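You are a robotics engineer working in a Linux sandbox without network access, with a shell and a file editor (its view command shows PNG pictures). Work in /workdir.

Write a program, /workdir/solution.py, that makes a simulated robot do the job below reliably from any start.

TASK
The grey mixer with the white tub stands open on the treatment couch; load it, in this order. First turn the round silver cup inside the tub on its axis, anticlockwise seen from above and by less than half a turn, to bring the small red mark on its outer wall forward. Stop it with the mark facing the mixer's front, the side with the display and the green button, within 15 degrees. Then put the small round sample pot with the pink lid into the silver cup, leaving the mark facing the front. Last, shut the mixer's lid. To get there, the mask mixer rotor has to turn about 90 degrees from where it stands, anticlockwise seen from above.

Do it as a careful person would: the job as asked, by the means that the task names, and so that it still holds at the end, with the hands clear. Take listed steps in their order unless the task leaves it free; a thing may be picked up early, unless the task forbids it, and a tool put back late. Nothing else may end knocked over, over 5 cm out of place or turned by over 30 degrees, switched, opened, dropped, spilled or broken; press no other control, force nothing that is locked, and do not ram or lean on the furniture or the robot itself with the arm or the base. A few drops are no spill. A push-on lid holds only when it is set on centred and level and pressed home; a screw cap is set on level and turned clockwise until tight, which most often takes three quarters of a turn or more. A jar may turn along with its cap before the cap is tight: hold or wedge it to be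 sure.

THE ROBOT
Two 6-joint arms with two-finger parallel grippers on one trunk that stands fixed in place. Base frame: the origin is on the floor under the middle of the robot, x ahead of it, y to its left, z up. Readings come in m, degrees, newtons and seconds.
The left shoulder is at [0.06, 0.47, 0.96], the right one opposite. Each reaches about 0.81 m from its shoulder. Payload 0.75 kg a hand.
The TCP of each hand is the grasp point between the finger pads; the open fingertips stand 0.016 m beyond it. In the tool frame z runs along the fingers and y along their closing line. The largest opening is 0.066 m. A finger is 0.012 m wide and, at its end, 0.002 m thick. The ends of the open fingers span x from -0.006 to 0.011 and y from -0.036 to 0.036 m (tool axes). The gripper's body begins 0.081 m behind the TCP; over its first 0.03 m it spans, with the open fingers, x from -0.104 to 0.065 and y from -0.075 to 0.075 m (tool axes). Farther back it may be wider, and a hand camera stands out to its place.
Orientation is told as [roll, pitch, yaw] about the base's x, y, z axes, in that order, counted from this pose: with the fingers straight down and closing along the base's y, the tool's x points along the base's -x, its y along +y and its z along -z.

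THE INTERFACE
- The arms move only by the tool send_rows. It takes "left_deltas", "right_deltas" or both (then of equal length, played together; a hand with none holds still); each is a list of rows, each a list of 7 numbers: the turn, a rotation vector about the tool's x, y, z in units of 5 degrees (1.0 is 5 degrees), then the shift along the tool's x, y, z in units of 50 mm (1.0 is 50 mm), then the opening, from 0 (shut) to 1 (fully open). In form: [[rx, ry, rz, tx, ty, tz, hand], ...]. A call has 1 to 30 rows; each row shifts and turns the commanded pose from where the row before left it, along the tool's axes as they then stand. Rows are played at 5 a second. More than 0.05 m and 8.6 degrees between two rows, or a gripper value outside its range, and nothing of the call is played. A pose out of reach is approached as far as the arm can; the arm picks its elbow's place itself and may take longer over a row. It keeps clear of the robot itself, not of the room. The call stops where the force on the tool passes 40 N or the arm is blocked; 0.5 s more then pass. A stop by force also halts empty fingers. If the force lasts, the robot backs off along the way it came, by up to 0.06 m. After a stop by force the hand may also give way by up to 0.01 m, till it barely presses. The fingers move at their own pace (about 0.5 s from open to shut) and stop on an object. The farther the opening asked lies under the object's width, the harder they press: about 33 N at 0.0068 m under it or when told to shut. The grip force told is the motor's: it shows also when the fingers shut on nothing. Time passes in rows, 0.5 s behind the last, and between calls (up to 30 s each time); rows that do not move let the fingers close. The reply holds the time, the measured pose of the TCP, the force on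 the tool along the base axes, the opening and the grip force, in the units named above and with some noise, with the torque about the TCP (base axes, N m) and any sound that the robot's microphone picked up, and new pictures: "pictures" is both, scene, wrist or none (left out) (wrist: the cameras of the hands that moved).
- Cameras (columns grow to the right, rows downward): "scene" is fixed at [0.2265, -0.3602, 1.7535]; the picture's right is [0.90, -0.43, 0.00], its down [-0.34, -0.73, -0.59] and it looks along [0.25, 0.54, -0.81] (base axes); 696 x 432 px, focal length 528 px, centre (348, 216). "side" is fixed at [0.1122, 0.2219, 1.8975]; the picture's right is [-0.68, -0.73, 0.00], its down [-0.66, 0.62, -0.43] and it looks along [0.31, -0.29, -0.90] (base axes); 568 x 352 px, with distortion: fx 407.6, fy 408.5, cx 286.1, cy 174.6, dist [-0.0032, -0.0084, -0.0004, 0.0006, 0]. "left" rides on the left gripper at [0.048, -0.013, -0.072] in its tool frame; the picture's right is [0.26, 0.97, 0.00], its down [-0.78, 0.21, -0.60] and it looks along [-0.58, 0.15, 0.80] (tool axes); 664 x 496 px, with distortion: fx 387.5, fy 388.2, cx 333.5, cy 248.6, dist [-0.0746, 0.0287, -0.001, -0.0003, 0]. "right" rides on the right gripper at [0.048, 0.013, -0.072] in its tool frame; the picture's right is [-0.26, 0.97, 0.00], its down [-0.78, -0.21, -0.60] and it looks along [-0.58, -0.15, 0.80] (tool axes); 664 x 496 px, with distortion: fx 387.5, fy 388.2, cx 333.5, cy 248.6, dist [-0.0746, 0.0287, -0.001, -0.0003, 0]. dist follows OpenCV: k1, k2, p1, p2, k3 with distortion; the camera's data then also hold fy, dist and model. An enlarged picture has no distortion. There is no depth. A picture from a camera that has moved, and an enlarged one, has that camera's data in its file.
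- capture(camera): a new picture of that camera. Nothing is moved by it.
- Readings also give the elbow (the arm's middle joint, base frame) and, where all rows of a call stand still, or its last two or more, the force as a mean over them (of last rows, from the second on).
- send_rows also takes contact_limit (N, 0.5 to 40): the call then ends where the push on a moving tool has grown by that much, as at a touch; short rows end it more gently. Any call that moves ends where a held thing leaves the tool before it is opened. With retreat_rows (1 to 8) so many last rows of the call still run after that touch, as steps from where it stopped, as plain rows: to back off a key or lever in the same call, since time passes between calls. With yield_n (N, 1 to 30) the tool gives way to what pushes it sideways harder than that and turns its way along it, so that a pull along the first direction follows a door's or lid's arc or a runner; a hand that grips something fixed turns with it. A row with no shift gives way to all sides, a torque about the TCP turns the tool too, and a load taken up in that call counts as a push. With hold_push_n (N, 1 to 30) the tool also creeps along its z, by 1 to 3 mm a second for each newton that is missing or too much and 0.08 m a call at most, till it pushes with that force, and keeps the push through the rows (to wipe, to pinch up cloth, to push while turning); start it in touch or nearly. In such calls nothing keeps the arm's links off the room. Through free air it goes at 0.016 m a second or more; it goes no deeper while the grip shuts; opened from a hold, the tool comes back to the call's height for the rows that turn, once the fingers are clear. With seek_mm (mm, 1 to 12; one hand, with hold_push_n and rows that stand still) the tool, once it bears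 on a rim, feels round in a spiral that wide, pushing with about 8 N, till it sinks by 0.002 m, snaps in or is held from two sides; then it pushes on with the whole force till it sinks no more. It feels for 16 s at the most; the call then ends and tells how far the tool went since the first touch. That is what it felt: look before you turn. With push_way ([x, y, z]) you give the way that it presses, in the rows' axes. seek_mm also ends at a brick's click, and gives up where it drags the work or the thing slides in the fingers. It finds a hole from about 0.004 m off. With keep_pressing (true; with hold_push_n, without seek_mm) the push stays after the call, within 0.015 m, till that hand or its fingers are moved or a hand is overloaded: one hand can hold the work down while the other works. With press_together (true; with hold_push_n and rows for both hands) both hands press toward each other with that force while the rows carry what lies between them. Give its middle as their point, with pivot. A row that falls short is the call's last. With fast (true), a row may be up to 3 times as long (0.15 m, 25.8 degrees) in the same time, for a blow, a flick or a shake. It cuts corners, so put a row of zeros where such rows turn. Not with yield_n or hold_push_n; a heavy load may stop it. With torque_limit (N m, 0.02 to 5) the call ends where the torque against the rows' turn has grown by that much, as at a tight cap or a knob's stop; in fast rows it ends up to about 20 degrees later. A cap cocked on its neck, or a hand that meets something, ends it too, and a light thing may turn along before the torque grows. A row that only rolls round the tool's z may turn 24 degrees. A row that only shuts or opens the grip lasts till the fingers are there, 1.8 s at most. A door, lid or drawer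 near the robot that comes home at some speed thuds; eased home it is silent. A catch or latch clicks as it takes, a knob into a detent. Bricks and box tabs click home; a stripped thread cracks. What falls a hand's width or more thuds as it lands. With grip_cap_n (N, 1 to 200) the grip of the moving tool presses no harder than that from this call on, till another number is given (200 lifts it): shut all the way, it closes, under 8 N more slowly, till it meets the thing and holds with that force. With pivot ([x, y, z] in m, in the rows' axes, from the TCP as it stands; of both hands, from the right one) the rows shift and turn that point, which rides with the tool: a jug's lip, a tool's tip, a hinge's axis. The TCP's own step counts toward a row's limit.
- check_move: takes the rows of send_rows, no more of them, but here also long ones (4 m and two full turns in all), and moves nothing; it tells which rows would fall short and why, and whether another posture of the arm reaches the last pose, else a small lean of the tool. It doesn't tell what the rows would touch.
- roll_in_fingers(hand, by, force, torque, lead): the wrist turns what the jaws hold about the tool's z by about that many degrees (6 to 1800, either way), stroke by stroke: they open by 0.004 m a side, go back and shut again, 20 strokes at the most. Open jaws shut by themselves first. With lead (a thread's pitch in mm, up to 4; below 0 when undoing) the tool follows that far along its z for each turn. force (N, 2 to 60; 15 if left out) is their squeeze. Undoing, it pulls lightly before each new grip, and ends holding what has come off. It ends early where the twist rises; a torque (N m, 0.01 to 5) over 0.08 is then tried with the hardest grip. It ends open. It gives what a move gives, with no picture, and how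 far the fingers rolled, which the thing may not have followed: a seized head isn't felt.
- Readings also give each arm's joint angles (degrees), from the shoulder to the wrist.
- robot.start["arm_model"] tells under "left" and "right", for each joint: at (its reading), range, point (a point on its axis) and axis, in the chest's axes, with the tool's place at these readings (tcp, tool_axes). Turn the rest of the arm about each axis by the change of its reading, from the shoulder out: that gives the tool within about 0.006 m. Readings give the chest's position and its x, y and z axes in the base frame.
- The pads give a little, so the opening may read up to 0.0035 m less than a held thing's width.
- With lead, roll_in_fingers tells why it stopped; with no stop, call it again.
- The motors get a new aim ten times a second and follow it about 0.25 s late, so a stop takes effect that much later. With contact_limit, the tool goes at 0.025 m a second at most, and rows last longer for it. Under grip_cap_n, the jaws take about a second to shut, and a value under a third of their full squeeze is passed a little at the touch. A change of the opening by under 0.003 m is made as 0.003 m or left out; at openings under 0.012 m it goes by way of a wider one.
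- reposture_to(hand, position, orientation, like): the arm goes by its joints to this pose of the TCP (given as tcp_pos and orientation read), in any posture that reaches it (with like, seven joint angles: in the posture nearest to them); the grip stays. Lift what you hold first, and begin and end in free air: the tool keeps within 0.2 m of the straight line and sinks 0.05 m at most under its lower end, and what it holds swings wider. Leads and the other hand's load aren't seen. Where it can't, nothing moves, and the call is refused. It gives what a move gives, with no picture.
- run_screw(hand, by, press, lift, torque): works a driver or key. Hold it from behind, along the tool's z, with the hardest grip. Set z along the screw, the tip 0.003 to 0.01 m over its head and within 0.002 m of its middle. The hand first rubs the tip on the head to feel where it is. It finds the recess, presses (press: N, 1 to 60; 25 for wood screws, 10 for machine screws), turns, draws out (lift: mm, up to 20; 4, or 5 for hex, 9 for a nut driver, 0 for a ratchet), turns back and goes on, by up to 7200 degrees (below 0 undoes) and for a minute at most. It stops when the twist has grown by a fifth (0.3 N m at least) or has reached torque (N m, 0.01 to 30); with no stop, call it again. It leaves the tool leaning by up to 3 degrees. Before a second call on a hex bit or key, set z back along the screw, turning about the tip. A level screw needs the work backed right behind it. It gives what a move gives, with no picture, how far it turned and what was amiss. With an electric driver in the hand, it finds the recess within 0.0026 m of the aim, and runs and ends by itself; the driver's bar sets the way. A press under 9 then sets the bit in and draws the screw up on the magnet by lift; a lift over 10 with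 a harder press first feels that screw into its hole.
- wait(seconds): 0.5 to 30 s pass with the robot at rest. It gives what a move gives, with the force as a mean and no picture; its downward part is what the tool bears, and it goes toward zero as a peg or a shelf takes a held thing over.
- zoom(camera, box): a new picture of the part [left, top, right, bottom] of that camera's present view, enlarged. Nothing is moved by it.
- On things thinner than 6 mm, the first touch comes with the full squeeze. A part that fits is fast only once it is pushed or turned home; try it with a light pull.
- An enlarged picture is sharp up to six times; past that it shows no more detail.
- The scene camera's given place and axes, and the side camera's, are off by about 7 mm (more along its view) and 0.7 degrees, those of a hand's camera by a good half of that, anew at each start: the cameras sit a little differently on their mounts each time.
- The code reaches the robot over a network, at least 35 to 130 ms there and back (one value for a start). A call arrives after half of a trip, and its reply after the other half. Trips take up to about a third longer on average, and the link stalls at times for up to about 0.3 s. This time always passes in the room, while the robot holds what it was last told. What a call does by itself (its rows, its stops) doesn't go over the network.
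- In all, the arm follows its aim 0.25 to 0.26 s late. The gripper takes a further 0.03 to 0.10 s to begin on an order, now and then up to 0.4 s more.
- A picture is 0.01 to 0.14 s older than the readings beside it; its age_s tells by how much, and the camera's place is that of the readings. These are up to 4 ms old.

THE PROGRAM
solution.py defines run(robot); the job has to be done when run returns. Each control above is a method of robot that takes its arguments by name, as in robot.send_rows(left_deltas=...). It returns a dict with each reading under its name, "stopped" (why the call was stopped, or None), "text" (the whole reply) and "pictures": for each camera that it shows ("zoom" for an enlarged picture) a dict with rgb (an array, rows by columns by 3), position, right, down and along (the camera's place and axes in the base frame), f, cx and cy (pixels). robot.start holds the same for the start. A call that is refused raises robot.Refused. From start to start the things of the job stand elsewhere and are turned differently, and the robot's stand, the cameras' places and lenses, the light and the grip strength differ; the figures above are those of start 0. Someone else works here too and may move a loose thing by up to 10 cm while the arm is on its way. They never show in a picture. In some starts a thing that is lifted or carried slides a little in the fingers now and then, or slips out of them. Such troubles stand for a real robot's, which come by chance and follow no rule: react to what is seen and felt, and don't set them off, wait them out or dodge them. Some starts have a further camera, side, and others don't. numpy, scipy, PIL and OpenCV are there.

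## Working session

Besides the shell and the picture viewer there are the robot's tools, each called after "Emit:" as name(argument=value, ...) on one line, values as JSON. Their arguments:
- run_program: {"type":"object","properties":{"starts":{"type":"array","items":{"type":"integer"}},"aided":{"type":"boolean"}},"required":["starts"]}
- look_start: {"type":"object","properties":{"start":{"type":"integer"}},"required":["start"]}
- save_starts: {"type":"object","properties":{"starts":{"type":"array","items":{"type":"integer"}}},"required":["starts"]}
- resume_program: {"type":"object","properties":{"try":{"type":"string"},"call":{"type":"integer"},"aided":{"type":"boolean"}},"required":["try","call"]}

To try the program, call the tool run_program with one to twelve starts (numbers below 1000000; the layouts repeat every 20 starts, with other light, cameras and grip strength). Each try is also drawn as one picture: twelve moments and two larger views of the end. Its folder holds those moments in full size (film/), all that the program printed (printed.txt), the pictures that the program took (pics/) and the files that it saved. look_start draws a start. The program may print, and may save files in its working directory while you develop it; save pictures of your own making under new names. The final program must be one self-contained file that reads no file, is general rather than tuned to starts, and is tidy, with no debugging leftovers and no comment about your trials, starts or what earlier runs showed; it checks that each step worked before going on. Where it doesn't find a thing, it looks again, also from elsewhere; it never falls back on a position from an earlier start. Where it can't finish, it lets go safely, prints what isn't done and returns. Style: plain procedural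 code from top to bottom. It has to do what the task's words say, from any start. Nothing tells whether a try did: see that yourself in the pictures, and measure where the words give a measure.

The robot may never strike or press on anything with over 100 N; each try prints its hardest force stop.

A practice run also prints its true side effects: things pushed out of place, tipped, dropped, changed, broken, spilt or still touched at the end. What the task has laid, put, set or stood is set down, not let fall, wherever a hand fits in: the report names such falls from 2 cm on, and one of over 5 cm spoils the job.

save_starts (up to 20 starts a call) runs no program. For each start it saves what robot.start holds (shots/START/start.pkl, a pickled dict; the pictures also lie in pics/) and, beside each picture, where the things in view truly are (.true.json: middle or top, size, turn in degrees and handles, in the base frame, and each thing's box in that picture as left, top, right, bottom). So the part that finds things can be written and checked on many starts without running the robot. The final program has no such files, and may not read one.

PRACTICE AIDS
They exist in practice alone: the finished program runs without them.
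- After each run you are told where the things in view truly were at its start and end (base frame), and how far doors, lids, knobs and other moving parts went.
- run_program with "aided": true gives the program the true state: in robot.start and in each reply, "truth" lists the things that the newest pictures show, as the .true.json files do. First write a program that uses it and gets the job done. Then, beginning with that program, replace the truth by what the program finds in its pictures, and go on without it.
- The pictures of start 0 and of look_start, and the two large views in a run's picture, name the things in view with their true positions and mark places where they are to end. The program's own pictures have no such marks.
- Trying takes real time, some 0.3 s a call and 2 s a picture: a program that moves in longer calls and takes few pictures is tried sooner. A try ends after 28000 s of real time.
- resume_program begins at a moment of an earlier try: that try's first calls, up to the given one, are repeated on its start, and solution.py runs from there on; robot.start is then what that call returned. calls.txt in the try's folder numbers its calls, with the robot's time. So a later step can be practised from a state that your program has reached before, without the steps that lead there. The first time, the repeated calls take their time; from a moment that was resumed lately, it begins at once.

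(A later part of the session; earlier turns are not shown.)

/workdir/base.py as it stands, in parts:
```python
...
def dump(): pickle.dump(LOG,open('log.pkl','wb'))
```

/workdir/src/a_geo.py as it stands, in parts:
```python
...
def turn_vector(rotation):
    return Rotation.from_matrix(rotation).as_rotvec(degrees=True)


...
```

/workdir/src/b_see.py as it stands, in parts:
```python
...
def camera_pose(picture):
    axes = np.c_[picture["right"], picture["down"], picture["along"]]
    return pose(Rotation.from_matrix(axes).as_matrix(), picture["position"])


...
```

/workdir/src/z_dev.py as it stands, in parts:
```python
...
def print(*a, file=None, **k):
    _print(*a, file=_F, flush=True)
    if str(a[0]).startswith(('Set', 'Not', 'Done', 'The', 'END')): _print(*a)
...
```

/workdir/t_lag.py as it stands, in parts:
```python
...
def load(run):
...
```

```bash
cd /workdir && cat src/a_geo.py; cat src/z_dev.py; cat show.sh
```

```text
"""Load the mask mixer: turn its cup, put the sample pot in, shut the lid.

Lengths are in metres, angles in degrees, and poses are 4 x 4 matrices. The mixer's frame has
its origin on the floor under the cup's axis, x towards the hinge, y to the left and z up.
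"""
from functools import partial
from itertools import pairwise, product
from types import SimpleNamespace

import cv2
import numpy as np
from numpy.linalg import inv, norm
from scipy.spatial.transform import Rotation

HANDS = ("left", "right")

# The arms. Joints: swing, lift, elbow bend, forearm roll, wrist pitch, wrist roll.
UPPER_ARM, FOREARM, WRIST_TO_TCP = 0.3058, 0.2998, 0.1997
JOINTS_LOW = np.array([-110, -55, 16, -100, 18, -170])
JOINTS_HIGH = np.array([110, 78, 158, 100, 121, 170])
JOINTS_AT_REST = np.array([0, -5, 70, 0, 115, 0])
FRICTION_LAG = np.array([0.17, 0.45, 0.36, 0.15, 0.23, 0.2])
LAG_PER_REACH = np.array([0, 1.35, 0, 0, 0, 0])
SAG_PER_REACH = np.array([0, 3.5, 0, 0, 0, 0])
FINGERS_DOWN = np.diag([-1.0, 1.0, -1.0])
FLANGE_TO_TOOL = np.array([[0.0, 0, 1], [0, 1, 0], [-1, 0, 0]])
FULL_GAP = 0.066
FINGERTIP = np.array([0.003, 0, 0.016])
STAND_FRONT, STAND_TOP = 0.172, 0.835

# The mixer and the pot.
COUCH_Z = 0.74
TUB_Z, TUB_OUTER, TUB_INNER = 0.89, (0.080, 0.031), (0.0695, 0.020)
CUP_Z, CUP_FLOOR_Z, CUP_OUTER, CUP_INNER = 0.840, 0.802, 0.0415, 0.037
MARK_Z, MARK_RADIUS = 0.832, 0.0435
CONSOLE_Z, CONSOLE_HALF = 0.81, 0.074
HINGE = np.array([0.083, 0, 0.895])
LID_LENGTH, LID_UNDER, LID_OVER = 0.163, -0.003, 0.007
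POT_RADIUS, POT_HEIGHT, POT_SEAM = 0.015, 0.019, 0.0116

# How the job is done.
FAINT_EDGE = 0.02
MARK_FRONT, ASKED_TURN, MARK_TOLERANCE = 180, 90, 5
NARROW_GAP, SLIM_GAP, PICK_GAP = 0.035, 0.04, 0.056
TIP_ABOVE_FOOT = 0.007
GRIP_FORCE, LID_PRESS, BEARING_FORCE, CAUGHT_FORCE = 15, 15, 11, 22
LEANS = np.arange(-30, 51, 5)
HEADINGS = np.arange(0, 360, 10)


class Setback(Exception):
    """A look, a plan or a move did not work out."""


class Caught(Exception):
    """A hand is held down by something that it would drag along."""


# ---------------------------------------------------------------- geometry

def unit(v):
    return v / norm(v, axis=-1, keepdims=True)


def wrap(angle):
    return (angle + 180) % 360 - 180


def around(reach, step):
    return np.arange(-round(reach / step), round(reach / step) + 1) * step


def grid(*ranges):
    return np.array(list(product(*ranges)), float)


def turn(axis, angles):
    """Rotation matrices about a coordinate axis, one for each angle."""
    vectors = np.radians(np.asarray(angles, float))[..., None] * np.eye(3)["xyz".index(axis)]
    matrices = Rotation.from_rotvec(vectors.reshape(-1, 3)).as_matrix()
    return matrices.reshape(vectors.shape[:-1] + (3, 3))


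def turn_vector(rotation):
    return Rotation.from_matrix(rotation).as_rotvec(degrees=True)


def turn_matrix(vector):
    return Rotation.from_rotvec(vector, degrees=True).as_matrix()


def pose(rotation, position):
    position = np.asarray(position, float)
    result = np.zeros(np.broadcast_shapes(rotation.shape[:-2], position.shape[:-1]) + (4, 4))
    result[..., :3, :3], result[..., :3, 3], result[..., 3, 3] = rotation, position, 1
    return result


def shift(x=0.0, y=0.0, z=0.0):
    return pose(np.eye(3), [x, y, z])


def apply(frame, points):
    points = np.asarray(points, float)
    if points.ndim == 1:
        return frame[..., :3, :3] @ points + frame[..., :3, 3]
    return points @ frame[..., :3, :3].swapaxes(-1, -2) + frame[..., None, :3, 3]


def placed(rotation, tool_point, position):
    """Tool poses that bring a point of the tool to a position."""
    return pose(rotation, position - rotation @ tool_point)


def leaning(lean, towards, heading):
    """Fingers down, with the wrist leaning towards one azimuth and the tool's -x to another."""
    return turn("z", towards) @ turn("y", lean) @ turn("z", heading - towards) @ FINGERS_DOWN


def line(start, end, step=0.03, turn_step=7.0):
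    """Evenly spaced poses that follow start, up to and including end."""
    move, vector = end[:3, 3] - start[:3, 3], turn_vector(start[:3, :3].T @ end[:3, :3])
    count = int(max(1, np.ceil(norm(move) / step), np.ceil(norm(vector) / turn_step)))
    parts = np.arange(1, count + 1)[:, None] / count
    return list(pose(start[:3, :3] @ turn_matrix(parts * vector), start[:3, 3] + parts * move))


def lid_frame(angle):
    """The lid's frame in the mixer's: at the hinge, the lid lying along -x with its handle up."""
    return pose(turn("y", angle), HINGE)


# ---------------------------------------------------------------- reach and clearance

def as_true(arm, readings):
    return pose(arm.twist @ readings[..., :3, :3], readings[..., :3, 3] + arm.offset)


def as_read(arm, poses):
    return pose(arm.twist.T @ poses[..., :3, :3], poses[..., :3, 3] - arm.offset)


def where(arm):
    """The tool's pose: the last reading, corrected by what the hand's camera has shown."""
    return as_true(arm, arm.read)


def joints_for(arm, poses):
    poses = as_read(arm, poses)
    x, y, z = np.moveaxis(apply(poses, [0, 0, -WRIST_TO_TCP]) - arm.shoulder, -1, 0)
    cosine = (x * x + y * y + z * z - UPPER_ARM ** 2 - FOREARM ** 2) / (2 * UPPER_ARM * FOREARM)
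    bend = np.arccos(np.clip(cosine, -1, 0.98))
    lift = np.arctan2(np.hypot(x, y), z) - np.arctan2(FOREARM * np.sin(bend),
                                                      UPPER_ARM + FOREARM * np.cos(bend))
    swing = np.arctan2(y, x)
    forearm = turn("z", np.degrees(swing)) @ turn("y", np.degrees(lift + bend) - 90)
    wrist = forearm.swapaxes(-1, -2) @ poses[..., :3, :3] @ FLANGE_TO_TOOL.T
    return np.degrees(np.stack([swing, lift, bend,
                                np.arctan2(wrist[..., 1, 0], -wrist[..., 2, 0]),
                                np.arccos(np.clip(wrist[..., 0, 0], -1, 1)),
                                np.arctan2(wrist[..., 0, 1], wrist[..., 0, 2])], -1))


def links_for(arm, joints):
    """The elbow's place, the wrist's place and the tool's pose."""
    swing, lift, bend, roll, pitch, twist = np.moveaxis(joints, -1, 0)
    elbow = arm.shoulder + UPPER_ARM * (turn("z", swing) @ turn("y", lift))[..., 2]
    forearm = turn("z", swing) @ turn("y", lift + bend - 90)
    wrist = elbow + FOREARM * forearm[..., 0]
    tool = forearm @ turn("x", roll) @ turn("y", pitch) @ turn("x", twist) @ FLANGE_TO_TOOL
    return elbow, wrist, as_true(arm, pose(tool, wrist + WRIST_TO_TCP * tool[..., 2]))


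def within_limits(joints):
    return ((joints >= JOINTS_LOW) & (joints <= JOINTS_HIGH)).all(-1)


def finger_points(gap):
    """Points along the four long edges of each finger, in the tool frame."""
    z = np.linspace(0.016, -0.072, 15)
    knots = [-0.072, -0.056, -0.031, 0.016]
    x_edges = (np.interp(z, knots, [-0.020, -0.028, -0.018, -0.002]),
               np.interp(z, knots, [0.020, 0.028, 0.020, 0.009]))
    y_edges = (np.zeros(len(z)), np.interp(z, knots, [0.0255, 0.0255, 0.022, 0.003]))
    return np.array([np.concatenate([np.c_[x, side * (gap / 2 + y), z]
                                     for x in x_edges for y in y_edges]) for side in (-1, 1)])


def box_edges(low, high):
    """Points along the edges of a box."""
    points = grid(*[np.linspace(a, b, int((b - a) / 0.012) + 2) for a, b in zip(low, high)])
    return points[(np.isclose(points, low) | np.isclose(points, high)).sum(1) >= 2]


GRIPPER_BODY = np.concatenate([
    box_edges((-0.020, -0.076, -0.100), (0.020, 0.076, -0.078)),    # finger rail
    box_edges((0.044, -0.026, -0.094), (0.066, 0.026, -0.071)),     # hand camera
    box_edges((-0.107, -0.023, -0.145), (-0.020, 0.023, -0.106)),   # housing opposite the camera
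    box_edges((-0.036, -0.026, -0.170), (0.026, 0.026, -0.110))])   # motor


def beyond(a, b):
    """Signed distance from a corner, given the signed distances from its two faces."""
    return np.hypot(np.maximum(a, 0), np.maximum(b, 0)) + np.minimum(np.maximum(a, b), 0)


def square_distance(x, y, half, radius):
    return beyond(abs(x) - half + radius, abs(y) - half + radius) - radius


def box_distance(points, low, high):
    outside = np.maximum(np.array(low) - points, points - np.array(high))
    return beyond(beyond(outside[..., 0], outside[..., 1]), outside[..., 2])


def mixer_distance(points, lid):
    """Distance of points in the mixer's frame from its tub, console and lid."""
    x, y, z = np.moveaxis(points, -1, 0)
    outer = square_distance(x, y, *TUB_OUTER)
    x_lid, y_lid, z_lid = np.moveaxis(apply(inv(lid_frame(lid)), points), -1, 0)
    return np.minimum.reduce([
        beyond(np.maximum(outer, -square_distance(x, y, *TUB_INNER)), z - TUB_Z),
        beyond(outer, z - 0.785),
        box_distance(points, (-0.114, -CONSOLE_HALF, 0), (-0.07, CONSOLE_HALF, CONSOLE_Z)),
        beyond(square_distance(x_lid + LID_LENGTH - 0.079, y_lid, 0.079, 0.03),
               np.maximum(LID_UNDER - z_lid, z_lid - LID_OVER))])


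def clearance(job, hand, poses, gap, lid=None):
    """How far the gripper and forearm stay from the mixer and the stand, at each tool pose.

    With a gap of None the fingers are left out.
    """
    arm, lid = job.arms[hand], job.lid if lid is None else lid
    shell = GRIPPER_BODY if gap is None else np.concatenate([GRIPPER_BODY, *finger_points(gap)])
    elbow, wrist, _ = links_for(arm, joints_for(arm, poses))
    links = wrist[:, None] + np.linspace(0, 1, 10)[:, None] * (elbow - wrist)[:, None]
    points = np.concatenate([apply(poses, shell), links], 1)
    local = apply(inv(job.mixer), points)
    on_lid = apply(inv(lid_frame(lid)), local)
    distance = np.minimum.reduce([
        mixer_distance(local, lid),
        box_distance(on_lid, (-0.145, -0.044, 0), (-0.132, 0.044, 0.041)),               # handle
        box_distance(local, (-0.136, -CONSOLE_HALF, 0), (-0.11, CONSOLE_HALF, 0.795)),   # keys
        box_distance(local, (0.07, -0.075, 0), (0.16, -0.01, 0.79)),                     # plug
        beyond(points[..., 0] - STAND_FRONT, points[..., 2] - STAND_TOP),
        beyond(norm(points[..., :2] - arm.shoulder[:2], axis=-1) - 0.07, points[..., 2] - 1.0)])
    distance[:, len(shell):] -= 0.04
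    return distance.min(1)


def path_costs(job, hand, paths, gap, least=0.004, ample=0.02):
    """A cost for each row of tool poses: infinite if out of reach or too near to anything.

    In a stretched arm friction reads as a large force, so each stop makes stretching dearer.
    """
    arm = job.arms[hand]
    joints = joints_for(arm, paths)
    usable = within_limits(joints).all(1) & (abs(np.diff(joints, axis=1)) < 90).all((1, 2))
    costs = np.full(len(paths), np.inf)
    if usable.any():
        room = clearance(job, hand, paths[usable].reshape(-1, 4, 4), gap)
        room = room.reshape(-1, paths.shape[1]).min(1)
        stretch = np.maximum(0, 48 - joints[usable][..., 2].min(1)) / 11
        tightness = np.maximum(0, ample - room) / (ample - least)
        cost = 4 * tightness ** 2 + 2 ** arm.stops * stretch ** 2
        costs[usable] = np.where(room >= least, cost, np.inf)
    return costs


def backed_off(poses, distance):
    """Tool poses taken back from their work: straight up at first, then along the fingers."""
    rise = min(distance, 0.03)
    return shift(z=rise) @ poses @ shift(z=rise - distance)


# ---- dev harness
import pickle as _pk, time as _tm, traceback as _tb
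_F = open('full.txt', 'w'); _print = print
def print(*a, file=None, **k):
    _print(*a, file=_F, flush=True)
    if str(a[0]).startswith(('Set', 'Not', 'Done', 'The', 'END')): _print(*a)
_LOG = []; _CALLS = []; _ST = dict(truth={}, n=0, t=0, job=None)
def _tr(name):
    return _ST['truth'].get(name, {})
class _Robot:
    def __init__(s, r):
        _CALLS.append((0, 'start', {}, {k: v for k, v in r.start.items() if k not in ('pictures', 'truth')}, None))
        s.r = r; s.start = r.start; s.Refused = r.Refused; s._see(r.start)
    def _see(s, rep):
        for t in rep.get('truth', []) or []: _ST['truth'][t['name']] = t
        _ST['t'] = rep.get('time', _ST['t'])
    def __getattr__(s, name):
        def call(**kw):
            _ST['n'] += 1
            rep = getattr(s.r, name)(**kw); s._see(rep)
            _CALLS.append((_ST['n'], name, kw, {k: v for k, v in rep.items() if k not in ('pictures', 'truth')}, _ST.pop('want', None)))
            if name == 'send_rows':
                h = 'left' if 'left_deltas' in kw else 'right'
                extra = [l for l in rep['text'].split('\n') if not l.startswith(('left', 'right', 'time', 'chest', 'truth', 'stopped')) and l.strip()]
                print('      #%d t%.1f %s n%d' % (_ST['n'], _ST['t'], h[0], len(kw[h + '_deltas'])), rep[h + '_tcp_pos'], 'F', rep[h + '_force'], 'g', rep[h + '_finger_gap'], rep[h + '_grasp_force'], 'q', [int(q) for q in rep[h + '_joint angles']], 'R', _tr('mask mixer rotor').get('now'), 'L', _tr('mask mixer lid').get('now'), 'P', _tr('sample pot of cream').get('centre'), (rep['stopped'] or '')[:150], ' '.join(extra)[:200])
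            return rep
        return call
def _draw(view, outline, P):
    im = (255 * np.clip(view_of(view.rgb8, view.camera).tone[..., ::-1], 0, 1) ** 1.5).astype(np.uint8).copy() if view.tone.mean() > 1.01 else (255 * view.tone[..., ::-1] ** 1.5).astype(np.uint8).copy()
    px, _ = traced(view, outline(apply(inv(P), view.camera[:3, 3])), P)
    for u, f in zip(px, view.free[cells_of(view, px)]):
        if abs(u).max() < 3000: cv2.circle(im, tuple(np.int32(u * 8)), 8, (0, 255, 0) if f else (255, 0, 0), -1, cv2.LINE_AA, 3)
    return im
def _save(tag, im): cv2.imwrite('o%03d_%s.jpg' % (_ST['n'], tag), im, [cv2.IMWRITE_JPEG_QUALITY, 88])
def _keep(tag, view, **kw):
    _LOG.append(dict(tag=tag, n=_ST['n'], rgb=view.rgb8, free=view.free.copy(), f=view.f, centre=view.centre, camera=view.camera.copy(), truth=dict(_ST['truth']), **kw))
def _wrap(name, after=None, before=None):
    f = globals()[name]
    def g(*a, **k):
        if before: before(*a, **k)
        r = f(*a, **k)
        if after: after(r, *a, **k)
        return r
    globals()[name] = g
def _vo(r, picture, camera, hues=False):
    r.rgb8 = {k: v for k, v in picture.items()}
_wrap('view_of', _vo)
def _lo(r, view, outline, guess, trials, sway, starts=1):
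    _ST['fit'] = (r, view, outline, view.camera.copy()); _ST.setdefault('fits', []).append(r)
_wrap('locate', _lo)
def _r(v, k=1): return np.round(np.asarray(v) * 1000, k).tolist()
def _fm(r, job):
    _ST['job'] = job; t = _tr('mask mixer rotor').get('pivot')
    print('MIXER', np.round(job.mixer[:2, 3], 3), 'yaw %.1f' % turn_vector(job.mixer[:3, :3])[2], t, ['%.2f' % a.mount_share for a in job.arms.values()])
_wrap('find_mixer', _fm)
_align = align
def align(job, hand, near=False, lids=()):
    arm = job.arms[hand]; before = where(arm); M = job.mixer.copy(); lid = job.lid
    try:
        return _align(job, hand, near, lids)
    finally:
        fit, view, outline, cam = _ST['fit']; c = view.camera; view.camera = cam
        _save('align', _draw(view, outline, fit.pose)); _keep('align', view, mixer=M, near=near, lid=lid, fit=fit.pose); view.camera = c
        print('   align #%d' % _ST['n'], hand, 'near' if near else 'far', 'n%.0f s%.2f' % (fit.count, fit.share), 'off', _r(arm.offset), 'tw', np.round(turn_vector(arm.twist), 1).tolist(), 'jump', _r(where(arm)[:3, 3] - before[:3, 3]), 'lid', job.lid, 'M', np.round(job.mixer[:2, 3], 4).tolist(), _tr('mask mixer rotor').get('pivot'), _tr('mask mixer lid').get('now'))
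def _mk(r, view, mixer):
    now = _tr('mask mixer rotor').get('now')
    print('MARK #%d' % _ST['n'], r, 'true', None if now is None else now - 90)
    im = _draw(view, lambda e: ring(MARK_Z, MARK_RADIUS, MARK_RADIUS, 36), mixer)
    if r is not None: cv2.circle(im, tuple(np.int32(pixels_of(view, apply(mixer, turn('z', r) @ [MARK_RADIUS + .008, 0, MARK_Z])))), 4, (0, 255, 255), -1)
    _save('mark', im); _keep('mark', view, mixer=mixer.copy(), result=r)
_wrap('mark_in', _mk)
def _pb(*a): _ST['fits'] = []
def _pi(r, view, middle, reach):
    fits = sorted(_ST['fits'], key=merit)[::-1]; t = _tr('sample pot of cream')
    print('POT #%d' % _ST['n'], None if r is None else np.round(r, 4).tolist(), t.get('centre'), t.get('tilt'), ['%.0f/%.2f%s' % (f.count, f.share, 'p' * int(is_pot(view, f))) for f in fits[:4]])
    _save('pot', _draw(view, pot_outline, shift(*r) if r is not None else fits[0].pose if fits else shift(*middle))); _keep('pot', view, middle=middle, reach=reach, result=r, mixer=_ST['job'].mixer.copy())
_wrap('pot_in', _pi, _pb)
def _desc(job, h, P, gap):
    L = inv(job.mixer) @ P; q = joints_for(job.arms[h], P)
    return 'lean%3.0f@%4.0f hd%4.0f cl%3.0f b%3.0f r%4.0f z%.3f' % (np.degrees(np.arccos(np.clip(-L[2, 2], -1, 1))), np.degrees(np.arctan2(-L[1, 2], -L[0, 2])) % 360, np.degrees(np.arctan2(-L[1, 0], -L[0, 0])) % 360, 1000 * clearance(job, h, P[None], gap)[0], q[2], q[5], P[2, 3])
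_wrap('swing_cup', None, lambda job, p: print('SWING', p.hand, '%.1f' % p.cost, p.count, '%.1f' % p.stroke, _desc(job, p.hand, p.first, .06)))
_wrap('plan_carry', lambda p, job, foot: print('CARRY', p.hand, '%.1f' % p.cost, _desc(job, p.hand, p.take, PICK_GAP), '->', _desc(job, p.hand, p.put, SLIM_GAP), p.spot))
def _re(r, job, hand, goal, *a, **k):
    if miss(job.arms[hand], goal) > .007: print('     reach miss', _r(where(job.arms[hand])[:3, 3] - goal[:3, 3]), '%.1f' % (1000 * miss(job.arms[hand], goal)))
_wrap('reach', _re)
_wrap('send', None, lambda job, hand, poses, **k: _ST.__setitem__('want', as_read(job.arms[hand], poses[-1])))
_wrap('clear_hands', None, lambda job: _tb.print_exc(limit=-4, file=_F) if __import__('sys').exc_info()[0] else None)
_wrap('shut_lid', None, lambda job: print('LID'))
_run = run
def run(robot):
    t = _tm.process_time()
    try:
        _run(_Robot(robot))
    finally:
        print('END t=%.0f calls=%d cpu=%.0f' % (_ST['t'], _ST['n'], _tm.process_time() - t))
        _pk.dump(_LOG, open('log.pkl', 'wb')); _pk.dump(_CALLS, open('calls.pkl', 'wb'))
#!/bin/bash
# usage: show.sh run  -> digest
for d in "$@"; do echo "== $d"; grep -v '^      #' runs/$d/full.txt | awk '/^   align/{split($0,a," s0\\."); if (substr(a[2],1,2)+0<56 && a[2]!="") print; next} /^(Traceback|  File|    [a-z~^]|     *[~^]|<run_path>)/{next} {print}' | cut -c1-170; grep -h 'stopped in\|heard' runs/$d/full.txt | grep '^      #' | cut -c7-260; done
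```

```bash
cd /workdir && cat src/b_see.py; ls runs/021_start132 | head -80; cat mont.py
```

```text
# ---------------------------------------------------------------- outlines of things
# An outline is a list of short pieces, each given by two points, as seen from a given eye.

def pieces(points):
    return np.stack([points, points + 0.001 * unit(np.gradient(points, axis=0))], 1)


def straight(start, end, count):
    return pieces(np.linspace(start, end, 2 * count + 1)[1::2])


def ring(z, half, radius, count):
    """A level square with round corners, anticlockwise. It is a circle if half equals radius."""
    angles = np.radians(np.repeat([0, 90, 180, 270], 16) + np.tile(np.linspace(0, 90, 16), 4))
    corners = np.repeat([[1, 1], [-1, 1], [-1, -1], [1, -1]], 16, 0) * (half - radius)
    path = corners + radius * np.c_[np.cos(angles), np.sin(angles)]
    path = np.r_[path, path[:1]]
    way = np.r_[0, np.cumsum(norm(np.diff(path, axis=0), axis=1))]
    stops = (np.arange(count)[:, None] + 0.5) * way[-1] / count + [0, 0.001]
    return np.stack([np.interp(stops, way, path[:, 0]), np.interp(stops, way, path[:, 1]),
                     np.full(stops.shape, z)], -1)


def facing(edges, eye):
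    """Which pieces of a ring turn their outer side to the eye."""
    outward = np.cross(edges[:, 1] - edges[:, 0], [0, 0, 1])
    return (outward * (eye - edges[:, 0])).sum(1) > 0


def near_side(edges, eye):
    return edges[facing(edges, eye)]


def far_side(edges, eye):
    return edges[~facing(edges, eye)]


def sight_crossing(points, eye, z):
    """Where the lines of sight to some points pass a given height."""
    return points + (eye - points) * ((z - points[:, 2]) / (eye[2] - points[:, 2]))[:, None]


def seen_in_tub(points, eye):
    x, y, _ = sight_crossing(points, eye, TUB_Z).T
    return (square_distance(x, y, *TUB_INNER) < -0.002) | (eye[2] < TUB_Z)


def mixer_outline(eye, lid):
    outer, inner = ring(TUB_Z - 0.0012, *TUB_OUTER, 64), ring(TUB_Z, *TUB_INNER, 56)
    cup = np.r_[ring(CUP_Z, CUP_OUTER, CUP_OUTER, 40), ring(CUP_Z, CUP_INNER, CUP_INNER, 40)]
    foot = near_side(ring(0.747, *TUB_OUTER, 40), eye)
    parts = [far_side(outer, eye), foot[foot[:, 0, 0] > -0.06]]
    if lid > 20:
        parts += [near_side(inner, eye), cup[seen_in_tub(cup[:, 0], eye)]]
    if eye[0] < -0.1 or abs(eye[1]) > 0.3:
        for side in (-CONSOLE_HALF, CONSOLE_HALF):
            if eye[0] < -0.1 or side * eye[1] > 0:
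                parts += [straight([-0.085, side, CONSOLE_Z], [-0.113, side, CONSOLE_Z], 3),
                          straight([-0.113, side, CONSOLE_Z], [-0.134, side, 0.758], 4)]
    if eye[0] < -0.1:
        corners = np.array([[-0.1273, 0, 0.7747], [-0.1273, 0.0634, 0.7747],
                            [-0.1172, 0.0634, 0.7997], [-0.1172, 0, 0.7997]])
        parts += [straight(corners[k - 1], corners[k], 3 + 3 * (k % 2)) for k in range(4)]
        parts.append(straight([-0.134, -0.07, 0.758], [-0.134, 0.07, 0.758], 10))
    body = np.concatenate(parts)

    middle = lid_frame(lid) @ shift(x=0.079 - LID_LENGTH)
    eye, points = apply(inv(middle), eye), apply(inv(middle), body[:, 0])
    x, y, _ = sight_crossing(points, eye, 0).T
    hidden = (points[:, 2] * eye[2] < 0) & (square_distance(x, y, 0.079, 0.03) < 0.004)
    near, far = (LID_OVER, LID_UNDER) if eye[2] < 0 else (LID_UNDER, LID_OVER)
    rim = np.r_[near_side(ring(near, 0.079, 0.03, 56), eye),
                far_side(ring(far, 0.079, 0.03, 56), eye)]
    return np.r_[body[~hidden], apply(middle, rim)]


def pot_outline(eye):
    """The silhouette of the pink lid, with the pot standing at the origin."""
    top, seam = (ring(z, POT_RADIUS, POT_RADIUS, 48) for z in (POT_HEIGHT, POT_SEAM))
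    return np.r_[far_side(top, eye), near_side(seam, eye)]


def finger_outline(gap):
    """The ends of both fingers, in the tool frame."""
    outer, inner = np.array([0.0084, 0.0028, 0.016]), np.array([-0.0013, 0.0002, 0.016])
    up_outer, up_inner = np.array([0.203, 0.426, -1]), np.array([-0.356, 0.096, -1])
    finger = np.r_[straight(inner + [0.001, 0, 0], inner + [0.0087, 0, 0], 6),
                   straight(outer + 0.001 * up_outer, outer + 0.022 * up_outer, 12),
                   straight(inner + 0.002 * up_inner, inner + 0.030 * up_inner, 12)]
    finger += [0, gap / 2, 0]
    return np.r_[finger, finger * [1, -1, 1]]


# ---------------------------------------------------------------- finding outlines in pictures

def blur(image, sigma):
    return cv2.GaussianBlur(image, (0, 0), sigma)


def camera_pose(picture):
    axes = np.c_[picture["right"], picture["down"], picture["along"]]
    return pose(Rotation.from_matrix(axes).as_matrix(), picture["position"])


def view_of(picture, camera, hues=False):
    """A picture without distortion, with the strength of its edges in twelve directions.

    With hues, light and shade are taken out and only the colours are left.
    """
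    rgb, f, centre = picture["rgb"], picture["f"], np.array([picture["cx"], picture["cy"]])
    if "dist" in picture:
        lens, ideal = (np.array([[f, 0, centre[0]], [0, fy, centre[1]], [0, 0, 1]])
                       for fy in (picture["fy"], f))
        rgb = cv2.undistort(rgb, lens, np.array(picture["dist"]), None, ideal)
    tone = blur(np.sqrt(rgb.astype(np.float32) / 255), 0.8)
    if hues:
        tone = 2.5 * blur(tone / (tone.mean(2, keepdims=True) + 0.05), 1.2)
    slope = (cv2.Sobel(tone, cv2.CV_32F, 1, 0) + 1j * cv2.Sobel(tone, cv2.CV_32F, 0, 1)) / 4
    tensor = (slope ** 2).sum(2)
    tensor = blur(tensor.real.copy(), 1.2) + 1j * blur(tensor.imag.copy(), 1.2)
    strengths = [np.sqrt(np.maximum(0, (tensor * np.exp(-1j * np.pi * k / 6)).real))
                 for k in range(12)]
    maps = np.array([blur(cv2.dilate(each / (each + FAINT_EDGE), np.ones((3, 3))), 1.5)
                     for each in strengths], np.float32)
    free = np.pad(np.ones(np.array(rgb.shape[:2]) - 8, np.uint8), 4)
    return SimpleNamespace(tone=tone, maps=maps - maps.mean(0), free=free, f=f, centre=centre,
                           camera=camera)


def project(view, points):
    """The pixels of points given in the camera's frame. Points behind it fall far outside."""
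    return view.centre + view.f * points[..., :2] / np.maximum(points[..., 2:], 1e-6)


def pixels_of(view, points):
    return project(view, apply(inv(view.camera), points))


def cells_of(view, pixels):
    height, width = view.free.shape
    cells = np.clip(pixels + 0.5, 0, [width - 1, height - 1]).astype(int)
    return cells[..., 1], cells[..., 0]


def tones_at(view, pixels):
    x, y = np.moveaxis(np.clip(pixels, -9, 9999).astype(np.float32), -1, 0)
    return cv2.remap(view.tone, x.copy(), y.copy(), cv2.INTER_LINEAR,
                     borderMode=cv2.BORDER_REPLICATE)


def cover(view, points):
    """Leave out the part of a view that a thing, given by points on it, stands in front of."""
    points = apply(inv(view.camera), points)
    hull = cv2.convexHull(project(view, points[points[:, 2] > 0.01]).astype(np.int32))
    cv2.fillConvexPoly(view.free, hull, 0)
    cv2.polylines(view.free, [hull], True, 0, 10)


def traced(view, edges, poses):
    """The pixels of an outline at each of its poses, and the direction across it there."""
    starts, ends = (project(view, apply(inv(view.camera) @ poses, edges[:, k])) for k in (0, 1))
    return starts, (ends - starts)[..., ::-1] * [-1, 1]


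def edge_offsets(view, pixels, across, reach):
    """How far across each piece the picture's nearest edge lies, and how clear that edge is."""
    steps = np.arange(-reach - 1, reach + 2)
    probes = pixels[:, None] + across[:, None] * steps[:, None]
    along = across[:, None, ::-1] * [-2, 2]
    tones = sum(tones_at(view, probes + k * along) for k in (-1, 0, 1)) / 3
    slopes = norm(tones[:, 2:] - tones[:, :-2], axis=2)
    before, here, after = slopes[:, :-2], slopes[:, 1:-1], slopes[:, 2:]
    peaks = (here >= before) & (here > after)
    merit = peaks * np.minimum(here, 4 * FAINT_EDGE) * np.exp(-(steps[2:-2] / reach) ** 2 * 1.4)
    best = np.arange(len(pixels)), merit.argmax(1)
    fine = (before - after)[best] / np.minimum(before - 2 * here + after, -1e-9)[best] / 2
    clearness = peaks[best] * np.minimum(here[best] / (2 * FAINT_EDGE), 1)
    return steps[2:-2][best[1]] + np.clip(fine, -0.5, 0.5), clearness


def locate(view, outline, guess, trials, sway, starts=1):
    """Fit an outline to a view, starting from the best few of some trial changes to a guessed pose.

    A trial is a turn about z and a shift. Sway tells how far off the guess may be: in tilt, in
    turn, sideways and in height. The fit holds the pose, the number of pieces that lie on an edge,
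    and their share of the pieces in sight.
    """
    edges = outline(apply(inv(guess), view.camera[:3, 3]))
    pivot = edges.mean((0, 1))
    sway = np.array(sway)[[0, 0, 1, 2, 2, 3]]

    def poses(changes):
        return guess @ placed(turn_matrix(changes[..., :3]), pivot, pivot + changes[..., 3:])

    def refined(change):
        for reach in (9, 7, 5, 4, 3, 3, 3):
            pixels, across = traced(view, edges, poses(change + 1e-4 * np.eye(7, 6, -1) * sway))
            across, in_sight = unit(across[0] + 1e-12), view.free[cells_of(view, pixels[0])]
            offsets, clearness = edge_offsets(view, pixels[0], across, reach)
            slopes = ((pixels[1:] - pixels[0]) * across).sum(2) / 1e-4
            step = np.zeros(6)
            for _ in range(8):
                misses = offsets - step @ slopes
                weighted = slopes * in_sight * clearness ** 2 / (1 + (5 * misses / reach) ** 2)
                step = np.linalg.solve(weighted @ slopes.T + np.eye(6),
                                       weighted @ offsets - change / sway)
            change = change + step * sway
        count = (in_sight * clearness * np.exp(-(misses / 1.2) ** 2)).sum()
        share = count / max(in_sight.sum(), 1)
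        return SimpleNamespace(pose=poses(change), count=count, share=share)

    trials = np.pad(trials, ((0, 0), (2, 0)))
    scores = []
    for batch in np.array_split(trials, len(trials) // 1000 + 1):
        pixels, across = traced(view, edges[::1 + len(edges) // 130], poses(batch))
        ways = np.rint(np.arctan2(across[..., 1], across[..., 0]) * 12 / np.pi).astype(int) % 12
        cells = cells_of(view, pixels)
        scores += list((view.maps[(ways, *cells)] * view.free[cells]).sum(1))
    return max(map(refined, trials[np.argsort(scores)[-starts:]]), key=merit)


def merit(fit):
    return fit.count * fit.share


def is_pot(view, fit):
    """Whether a fit lies well on an evenly pink disc that stands out from what is round it.

    From close by there is less to mistake it for, and the hand's shadow falls on it.
    """
    close = norm(view.camera[:3, 3] - fit.pose[:3, 3]) < 0.21
    least_share, unevenness = (0.45, 0.05) if close else (0.53, 0.02)
    spokes = turn("z", np.arange(0, 360, 15))[..., 0]
    rings = spokes * np.array([0.005, 0.011, 0.022])[:, None, None] + [0, 0, POT_HEIGHT]
    pixels = pixels_of(view, apply(fit.pose, rings))
    red, green, _ = np.moveaxis(np.log(tones_at(view, pixels) + 0.01), -1, 0)
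    in_sight = view.free[cells_of(view, pixels)] > 0
    lid, beside = (red - green)[:2][in_sight[:2]], (red - green)[2]
    return (fit.share > least_share and fit.count > 18 and len(lid) > 20 and lid.std() < unevenness
            and lid.mean() > 0.12 and np.median(abs(beside - lid.mean())) > 0.04)


def pot_in(view, middle, reach):
    """The best match of the pot within reach of a point on the surface it stands on, or None."""
    fits = []
    for x, y in grid(*[around(reach - 0.04, 0.08)] * 2):
        guess = shift(*(middle + [x, y, 0]))
        if (abs(pixels_of(view, guess[:3, 3]) - view.centre) < 1.3 * view.centre).all():
            steps = around(0.04, 3 * norm(view.camera[:3, 3] - guess[:3, 3]) / view.f)
            trials = grid([0], steps, steps, around(0.006, 0.006))
            fits.append(locate(view, pot_outline, guess, trials, (0.01, 0.01, 0.2, 0.005)))
    fits = [fit for fit in fits if is_pot(view, fit)]
    return max(fits, key=merit).pose[:3, 3] if fits else None


def mark_in(view, mixer):
    """The azimuth of the red mark in the mixer's frame, or None."""
    eye, azimuths = apply(inv(mixer), view.camera[:3, 3]), np.arange(360)
    spokes = turn("z", azimuths)[..., 0]
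    points = spokes[:, None] * (MARK_RADIUS + around(0.002, 0.0005))[:, None] + [0, 0, MARK_Z]
    pixels = pixels_of(view, apply(mixer, points))
    red, green, blue = np.moveaxis(tones_at(view, pixels) ** 2, -1, 0)
    redness = np.sort((red - np.maximum(green, blue)) / (red + 0.05), 1)[:, -4:].mean(1)
    outermost = points[:, -1]
    in_sight = (seen_in_tub(outermost, eye) & (view.free[cells_of(view, pixels[:, -1])] > 0)
                & (norm(sight_crossing(outermost, eye, CUP_Z)[:, :2], axis=1) > CUP_OUTER + 0.002))
    if in_sight.sum() < 30:
        return None
    excess = np.where(in_sight, redness - np.median(redness[in_sight]), 0)
    smooth = np.mean([np.roll(excess, k) for k in range(-4, 5)], 0)
    nearby = smooth.argmax() + np.arange(-16, 17)
    if smooth.max() < 0.15 or not in_sight[nearby[6:-6] % 360].all():
        return None
    return nearby[excess[nearby % 360] > smooth.max() / 2].mean() % 360
calls.pkl
calls.txt
film
film.png
full.txt
log.pkl
o005_align.jpg
o006_mark.jpg
o011_align.jpg
o013_align.jpg
o023_align.jpg
o034_align.jpg
o035_mark.jpg
o037_align.jpg
o038_mark.jpg
o040_align.jpg
o041_mark.jpg
o043_align.jpg
o044_mark.jpg
o046_align.jpg
o047_mark.jpg
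o049_align.jpg
o050_mark.jpg
o052_align.jpg
o056_align.jpg
o064_align.jpg
o074_align.jpg
o075_mark.jpg
o080_align.jpg
o082_align.jpg
o092_align.jpg
o100_align.jpg
o101_mark.jpg
o103_align.jpg
o104_mark.jpg
o106_align.jpg
o107_mark.jpg
o109_align.jpg
o110_mark.jpg
o112_align.jpg
o113_mark.jpg
o115_align.jpg
o116_mark.jpg
o118_align.jpg
o122_align.jpg
o131_align.jpg
o141_align.jpg
o142_mark.jpg
o147_align.jpg
o149_align.jpg
o161_align.jpg
o168_align.jpg
o176_align.jpg
o187_align.jpg
o188_mark.jpg
o191_align.jpg
o193_align.jpg
o204_align.jpg
o205_mark.jpg
o209_align.jpg
o211_pot.jpg
o214_pot.jpg
o217_pot.jpg
o226_align.jpg
o228_align.jpg
o238_align.jpg
o239_pot.jpg
o240_align.jpg
o241_mark.jpg
o250_align.jpg
pics
printed.txt
solution.py
import sys,cv2,numpy as np
def montage(ims,cols,w=None,labels=None,h=None):
    if w is None: w=ims[0].shape[1]
    if h is None: h=int(round(ims[0].shape[0]*w/ims[0].shape[1]))
    rows=(len(ims)+cols-1)//cols
    M=np.zeros((rows*h,cols*w,3),np.uint8)
    for i,im in enumerate(ims):
        s=min(w/im.shape[1],h/im.shape[0])
        t=cv2.resize(im,(min(w,int(round(im.shape[1]*s))),min(h,int(round(im.shape[0]*s)))),interpolation=cv2.INTER_AREA if s<1 else cv2.INTER_CUBIC)
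        if labels: cv2.putText(t,str(labels[i]),(4,16),0,0.5,(0,255,255),1,cv2.LINE_AA)
        M[i//cols*h:i//cols*h+t.shape[0],i%cols*w:i%cols*w+t.shape[1]]=t
    return M
if __name__=='__main__':
    out,cols,w=sys.argv[1],int(sys.argv[2]),int(sys.argv[3])
    fs=sys.argv[4:]
    cv2.imwrite(out,montage([cv2.imread(f) for f in fs],cols,w,[f.replace('/pics','').replace('.png','')[-28:] for f in fs]))
```

```bash
cd /workdir && r=runs/021_start132; python mont.py v/m132.png 3 620 $r/o005_align.jpg $r/o006_mark.jpg $r/o075_mark.jpg $r/o035_mark.jpg $r/o050_mark.jpg $r/o142_mark.jpg; grep -n 'align #5 \|align #74 ' $r/full.txt; ls $r/pics | head
```

```text
4:   align #5 right far n114 s0.73 off [0.0, 0.0, -0.7] tw [-1.3, 0.6, -1.5] jump [0.0, 0.0, -0.7] lid 85 M [0.4862, -0.0471] [0.49, -0.05, 0.8] 85.0
88:   align #74 right far n101 s0.72 off [0.0, 0.0, -1.0] tw [-1.3, 0.1, -1.6] jump [2.5, -1.1, -1.6] lid 85 M [0.4879, -0.0479] [0.49, -0.05, 0.8] 84.9
000_left.json
000_left.png
000_right.json
000_right.png
000_scene.json
000_scene.png
000_side.json
000_side.png
001_scene.json
001_scene.png
```

View /workdir/v/m132.png

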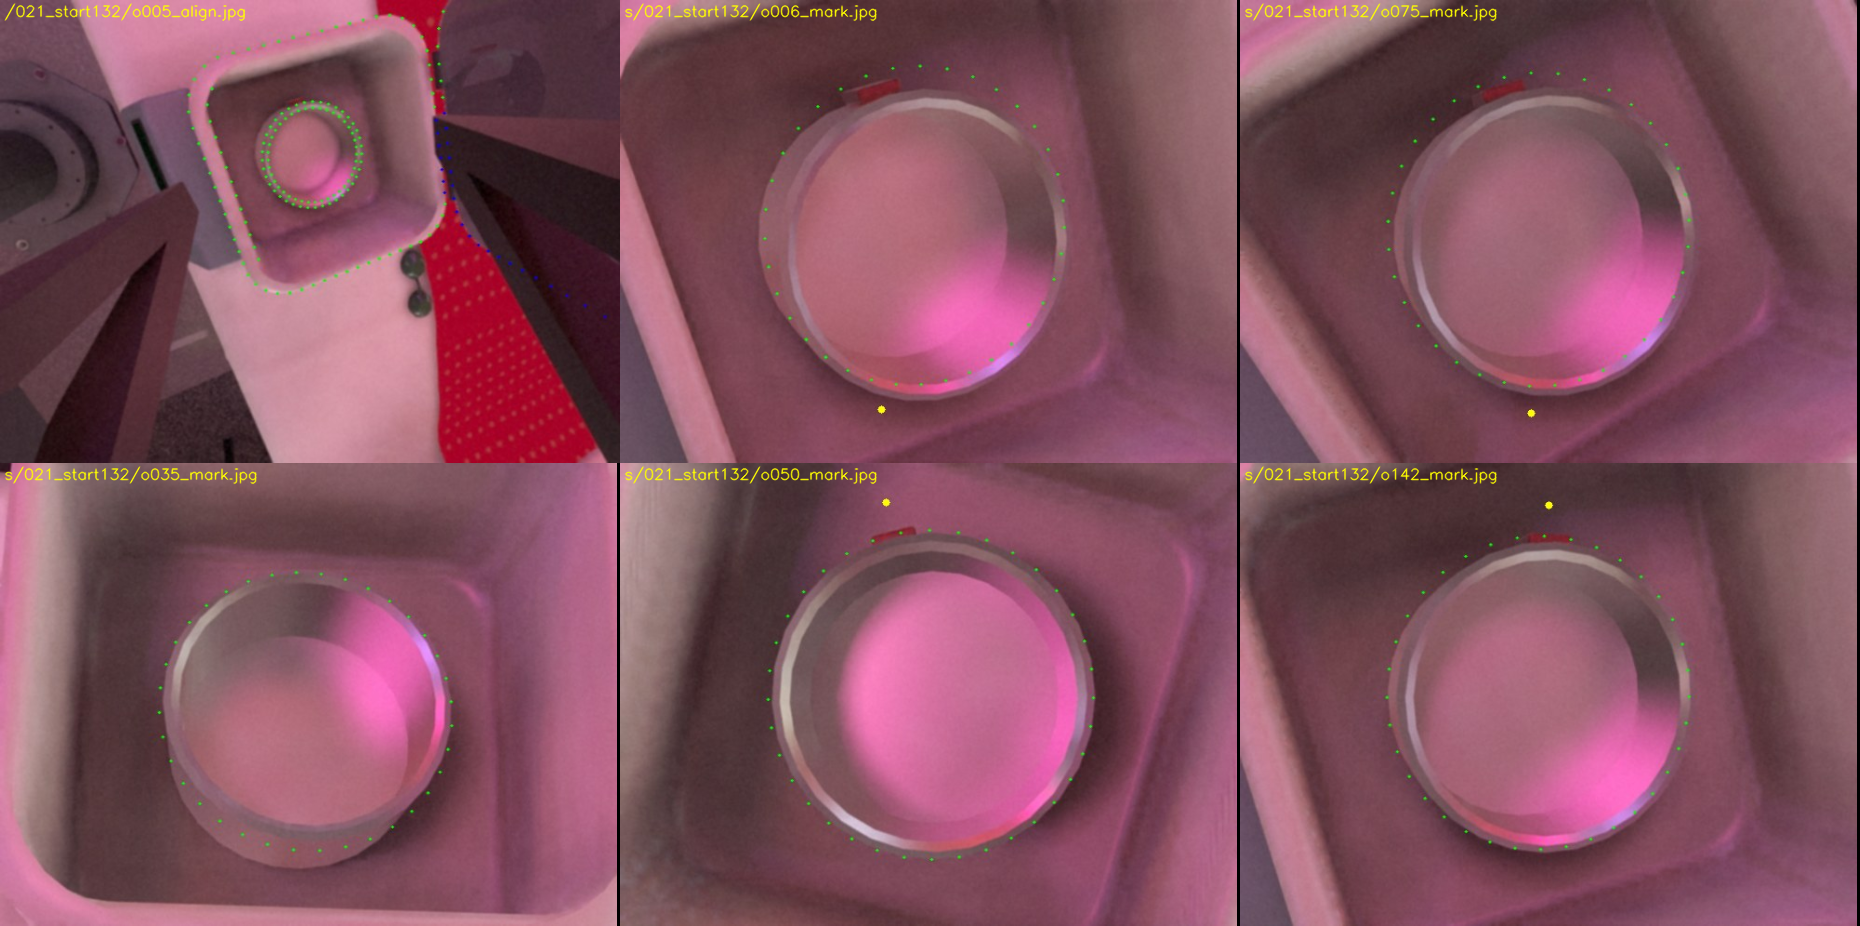

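```bash
cd /workdir && cat > t_mk.py <<'E'
import pickle,sys,glob,numpy as np
sys.path.insert(0,'.')
exec(open('src/a_geo.py').read()); exec(open('src/b_see.py').read())
for d in sys.argv[1:]:
    L=pickle.load(open(d+'/log.pkl','rb'))
    for a,b in zip(L,L[1:]):
        if b['tag']=='mark' and a['tag']=='align':
            A,B=camera_pose(a['rgb']),camera_pose(b['rgb'])
            D=inv(A)@B
            print(d,b['n'],np.round(D[:3,3]*1000,2),np.round(turn_vector(D[:3,:3]),2),a['rgb'].get('age_s'),b['rgb'].get('age_s'),b['rgb']['rgb'].shape,round(b['rgb']['f']),round(b['rgb']['cx']),round(b['rgb']['cy']))
E
python t_mk.py runs/021_start132 runs/021_start145; sed -n 1,8p runs/021_start132/full.txt | cut -c1-220; sed -n 1,12p runs/021_start132/calls.txt | cut -c1-200
```

```text
runs/021_start132 6 [ 0.33 -0.32 -0.53] [0.22 0.01 0.18] 0.118 0.1 (498, 664, 3) 1144 326 492
runs/021_start132 35 [0.07 0.15 0.18] [ 0.04  0.09 -0.05] 0.092 0.118 (498, 664, 3) 1149 329 390
runs/021_start132 38 [-0.25 -0.38 -0.  ] [-0.04 -0.05 -0.01] 0.11 0.092 (498, 664, 3) 1148 359 413
runs/021_start132 41 [-0.04  0.68  0.2 ] [ 0.07 -0.05 -0.09] 0.107 0.109 (498, 664, 3) 1144 336 399
runs/021_start132 44 [-0.28 -0.62  0.21] [-0.05 -0.02  0.07] 0.094 0.1 (498, 664, 3) 1142 339 428
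runs/021_start132 47 [ 0.59 -0.62 -0.03] [-0.01  0.04  0.17] 0.103 0.109 (498, 664, 3) 1148 317 412
runs/021_start132 50 [-0.29 -0.1   0.09] [-0.07 -0.1  -0.06] 0.099 0.105 (498, 664, 3) 1143 345 426
runs/021_start132 75 [-0.06 -0.52 -0.12] [0.07 0.04 0.05] 0.102 0.118 (498, 664, 3) 1147 320 441
runs/021_start132 101 [ 0.12  0.05 -0.21] [ 0.04  0.08 -0.03] 0.105 0.114 (498, 664, 3) 1144 327 384
runs/021_start132 104 [ 0.06 -0.35 -0.2 ] [-0.02 -0.05  0.02] 0.096 0.111 (498, 664, 3) 1148 359 429
runs/021_start132 107 [ 0.29  0.35 -0.24] [ 0.08 -0.02  0.04] 0.118 0.11 (498, 664, 3) 1143 321 409
runs/021_start132 110 [ 0.58 -0.04 -1.51] [ 0.11 -0.35 -0.04] 0.091 0.103 (498, 664, 3) 1148 344 423
runs/021_start132 113 [ 0.58 -0.46 -0.56] [0.01 0.04 0.05] 0.093 0.112 (498, 664, 3) 1148 314 423
runs/021_start132 116 [ 0.03 -0.08 -0.11] [ 0.03 -0.   -0.01] 0.103 0.111 (498, 664, 3) 1148 335 420
runs/021_start132 142 [ 0.16 -0.23 -0.11] [0.03 0.01 0.  ] 0.111 0.097 (498, 664, 3) 1143 288 417
runs/021_start132 188 [ 0.13  0.12 -0.33] [ 0.11  0.03 -0.02] 0.095 0.111 (498, 664, 3) 1149 344 390
runs/021_start132 205 [ 0.16 -0.02 -0.49] [ 0.17  0.13 -0.03] 0.113 0.098 (498, 664, 3) 1149 332 396
runs/021_start132 241 [ 0.12 -0.12 -0.23] [0.04 0.04 0.02] 0.094 0.086 (498, 664, 3) 1148 277 395
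runs/021_start145 5 [ 0.13 -0.18  0.55] [-0.   -0.01  0.02] 0.031 0.041 (498, 664, 3) 1149 335 389
runs/021_start145 40 [ 0.21  0.05 -0.6 ] [0.13 0.07 0.02] 0.037 0.041 (498, 664, 3) 1148 344 425
runs/021_start145 76 [-0.04  0.15 -0.19] [ 0.01  0.01 -0.  ] 0.05 0.027 (498, 664, 3) 1145 373 369
MIXER [ 0.485 -0.058] yaw -0.7 [0.49, -0.05, 0.8] ['0.97', '0.95']
      #3 t8.1 l n2 [0.3069, 0.4706, 1.1877] F [-9.2, -0.7, -10.4] g 0.066 0.0 q [0, -16, 0, 81, 0, 114, 0] R 180.0 L 85.0 P [0.56, 0.211, 0.749]  
      #4 t12.1 r n17 [0.4266, -0.0191, 1.0413] F [-13.3, -19.7, -8.0] g 0.066 0.0 q [53, 29, 0, 55, -8, 70, 140] R 180.0 L 85.0 P [0.56, 0.211, 0.749]  
   align #5 right far n114 s0.73 off [0.0, 0.0, -0.7] tw [-1.3, 0.6, -1.5] jump [0.0, 0.0, -0.7] lid 85 M [0.4862, -0.0471] [0.49, -0.05, 0.8] 85.0
MARK #6 241.5 true 90.0
SWING right 3.4 2 -30.8 lean 12@ 240 hd 185 cl  4 b 44 r-144 z0.836
      #7 t22.3 r n30 [0.4706, -0.0414, 0.9523] F [-20.7, -21.0, -6.5] g 0.0352 0.1 q [45, 40, 0, 50, 1, 73, -77] R 180.0 L 85.0 P [0.56, 0.211, 0.749]  
      #8 t24.8 r n9 [0.4818, -0.0501, 0.9257] F [-9.1, -7.3, -0.1] g 0.0352 0.0 q [43, 43, 0, 49, 4, 74, -143] R 180.0 L 85.0 P [0.56, 0.211, 0.749]  
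1 0.5 s capture
2 0.6 s capture
3 8.1 s send_rows
4 12.1 s send_rows
5 12.2 s capture
6 13.1 s zoom
7 22.3 s send_rows
8 24.8 s send_rows
9 25.8 s send_rows
10 26.6 s send_rows
11 26.7 s capture
12 28.6 s send_rows
```

```bash
cd /workdir && ls runs | awk -F_ '{print $1}' | uniq -c | tr '\n' ' '; cat > t_mk2.py <<'E'
import pickle,sys,glob,numpy as np
out=[]
for d in sorted(glob.glob('runs/0*_start*')):
    try: L=pickle.load(open(d+'/log.pkl','rb'))
    except Exception as e: continue
    for b in L:
        if b.get('tag')=='mark' and 'mixer' in b and isinstance(b.get('rgb'),dict):
            now=b['truth'].get('mask mixer rotor',{}).get('now')
            b['true']=None if now is None else now-90; b['run']=d[5:]; del b['truth']
            out.append(b)
print(len(out),sum(b['true'] is not None for b in out))
pickle.dump(out,open('marks.pkl','wb'))
import collections
print(collections.Counter(b['run'][:3] for b in out))
C=pickle.load(open('runs/021_start132/calls.pkl','rb'))
for c in C[4:7]: print(c[0],c[1],[k for k in c[3]])
E
python t_mk2.py
```

```text
      1 002       1 003       2 004       1 005       1 006       4 007       3 008       5 009       8 010       4 011       8 014      10 015       1 016       1 017       1 018       1 019      10 020       6 021 Traceback (most recent call last):
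  File "/workdir/t_mk2.py", line 7, in <module>
    if b.get('tag')=='mark' and 'mixer' in b and isinstance(b.get('rgb'),dict):
       ^^^^^
AttributeError: 'tuple' object has no attribute 'get'
```

```bash
cd /workdir && sed -i "s/if b.get('tag')=='mark'/if isinstance(b,dict) and b.get('tag')=='mark'/" t_mk2.py && python t_mk2.py
```

```text
199 169
Counter({'020': 40, '021': 33, '015': 30, '010': 24, '014': 24, '009': 16, '007': 15, '011': 14, '006': 3})
4 send_rows ['stopped', 'text', 'time', 'left_tcp_pos', 'left_orientation', 'left_force', 'left_moment', 'left_finger_gap', 'left_grasp_force', 'left_joint angles', 'left_elbow', 'right_tcp_pos', 'right_orientation', 'right_force', 'right_moment', 'right_finger_gap', 'right_grasp_force', 'right_joint angles', 'right_elbow', "right joints allow a turn about the tool's z of", 'chest position', 'chest axes']
5 capture ['stopped', 'text', 'taken']
6 zoom ['stopped', 'text', '2.95 times; it has an f, cx and cy of its own']
```

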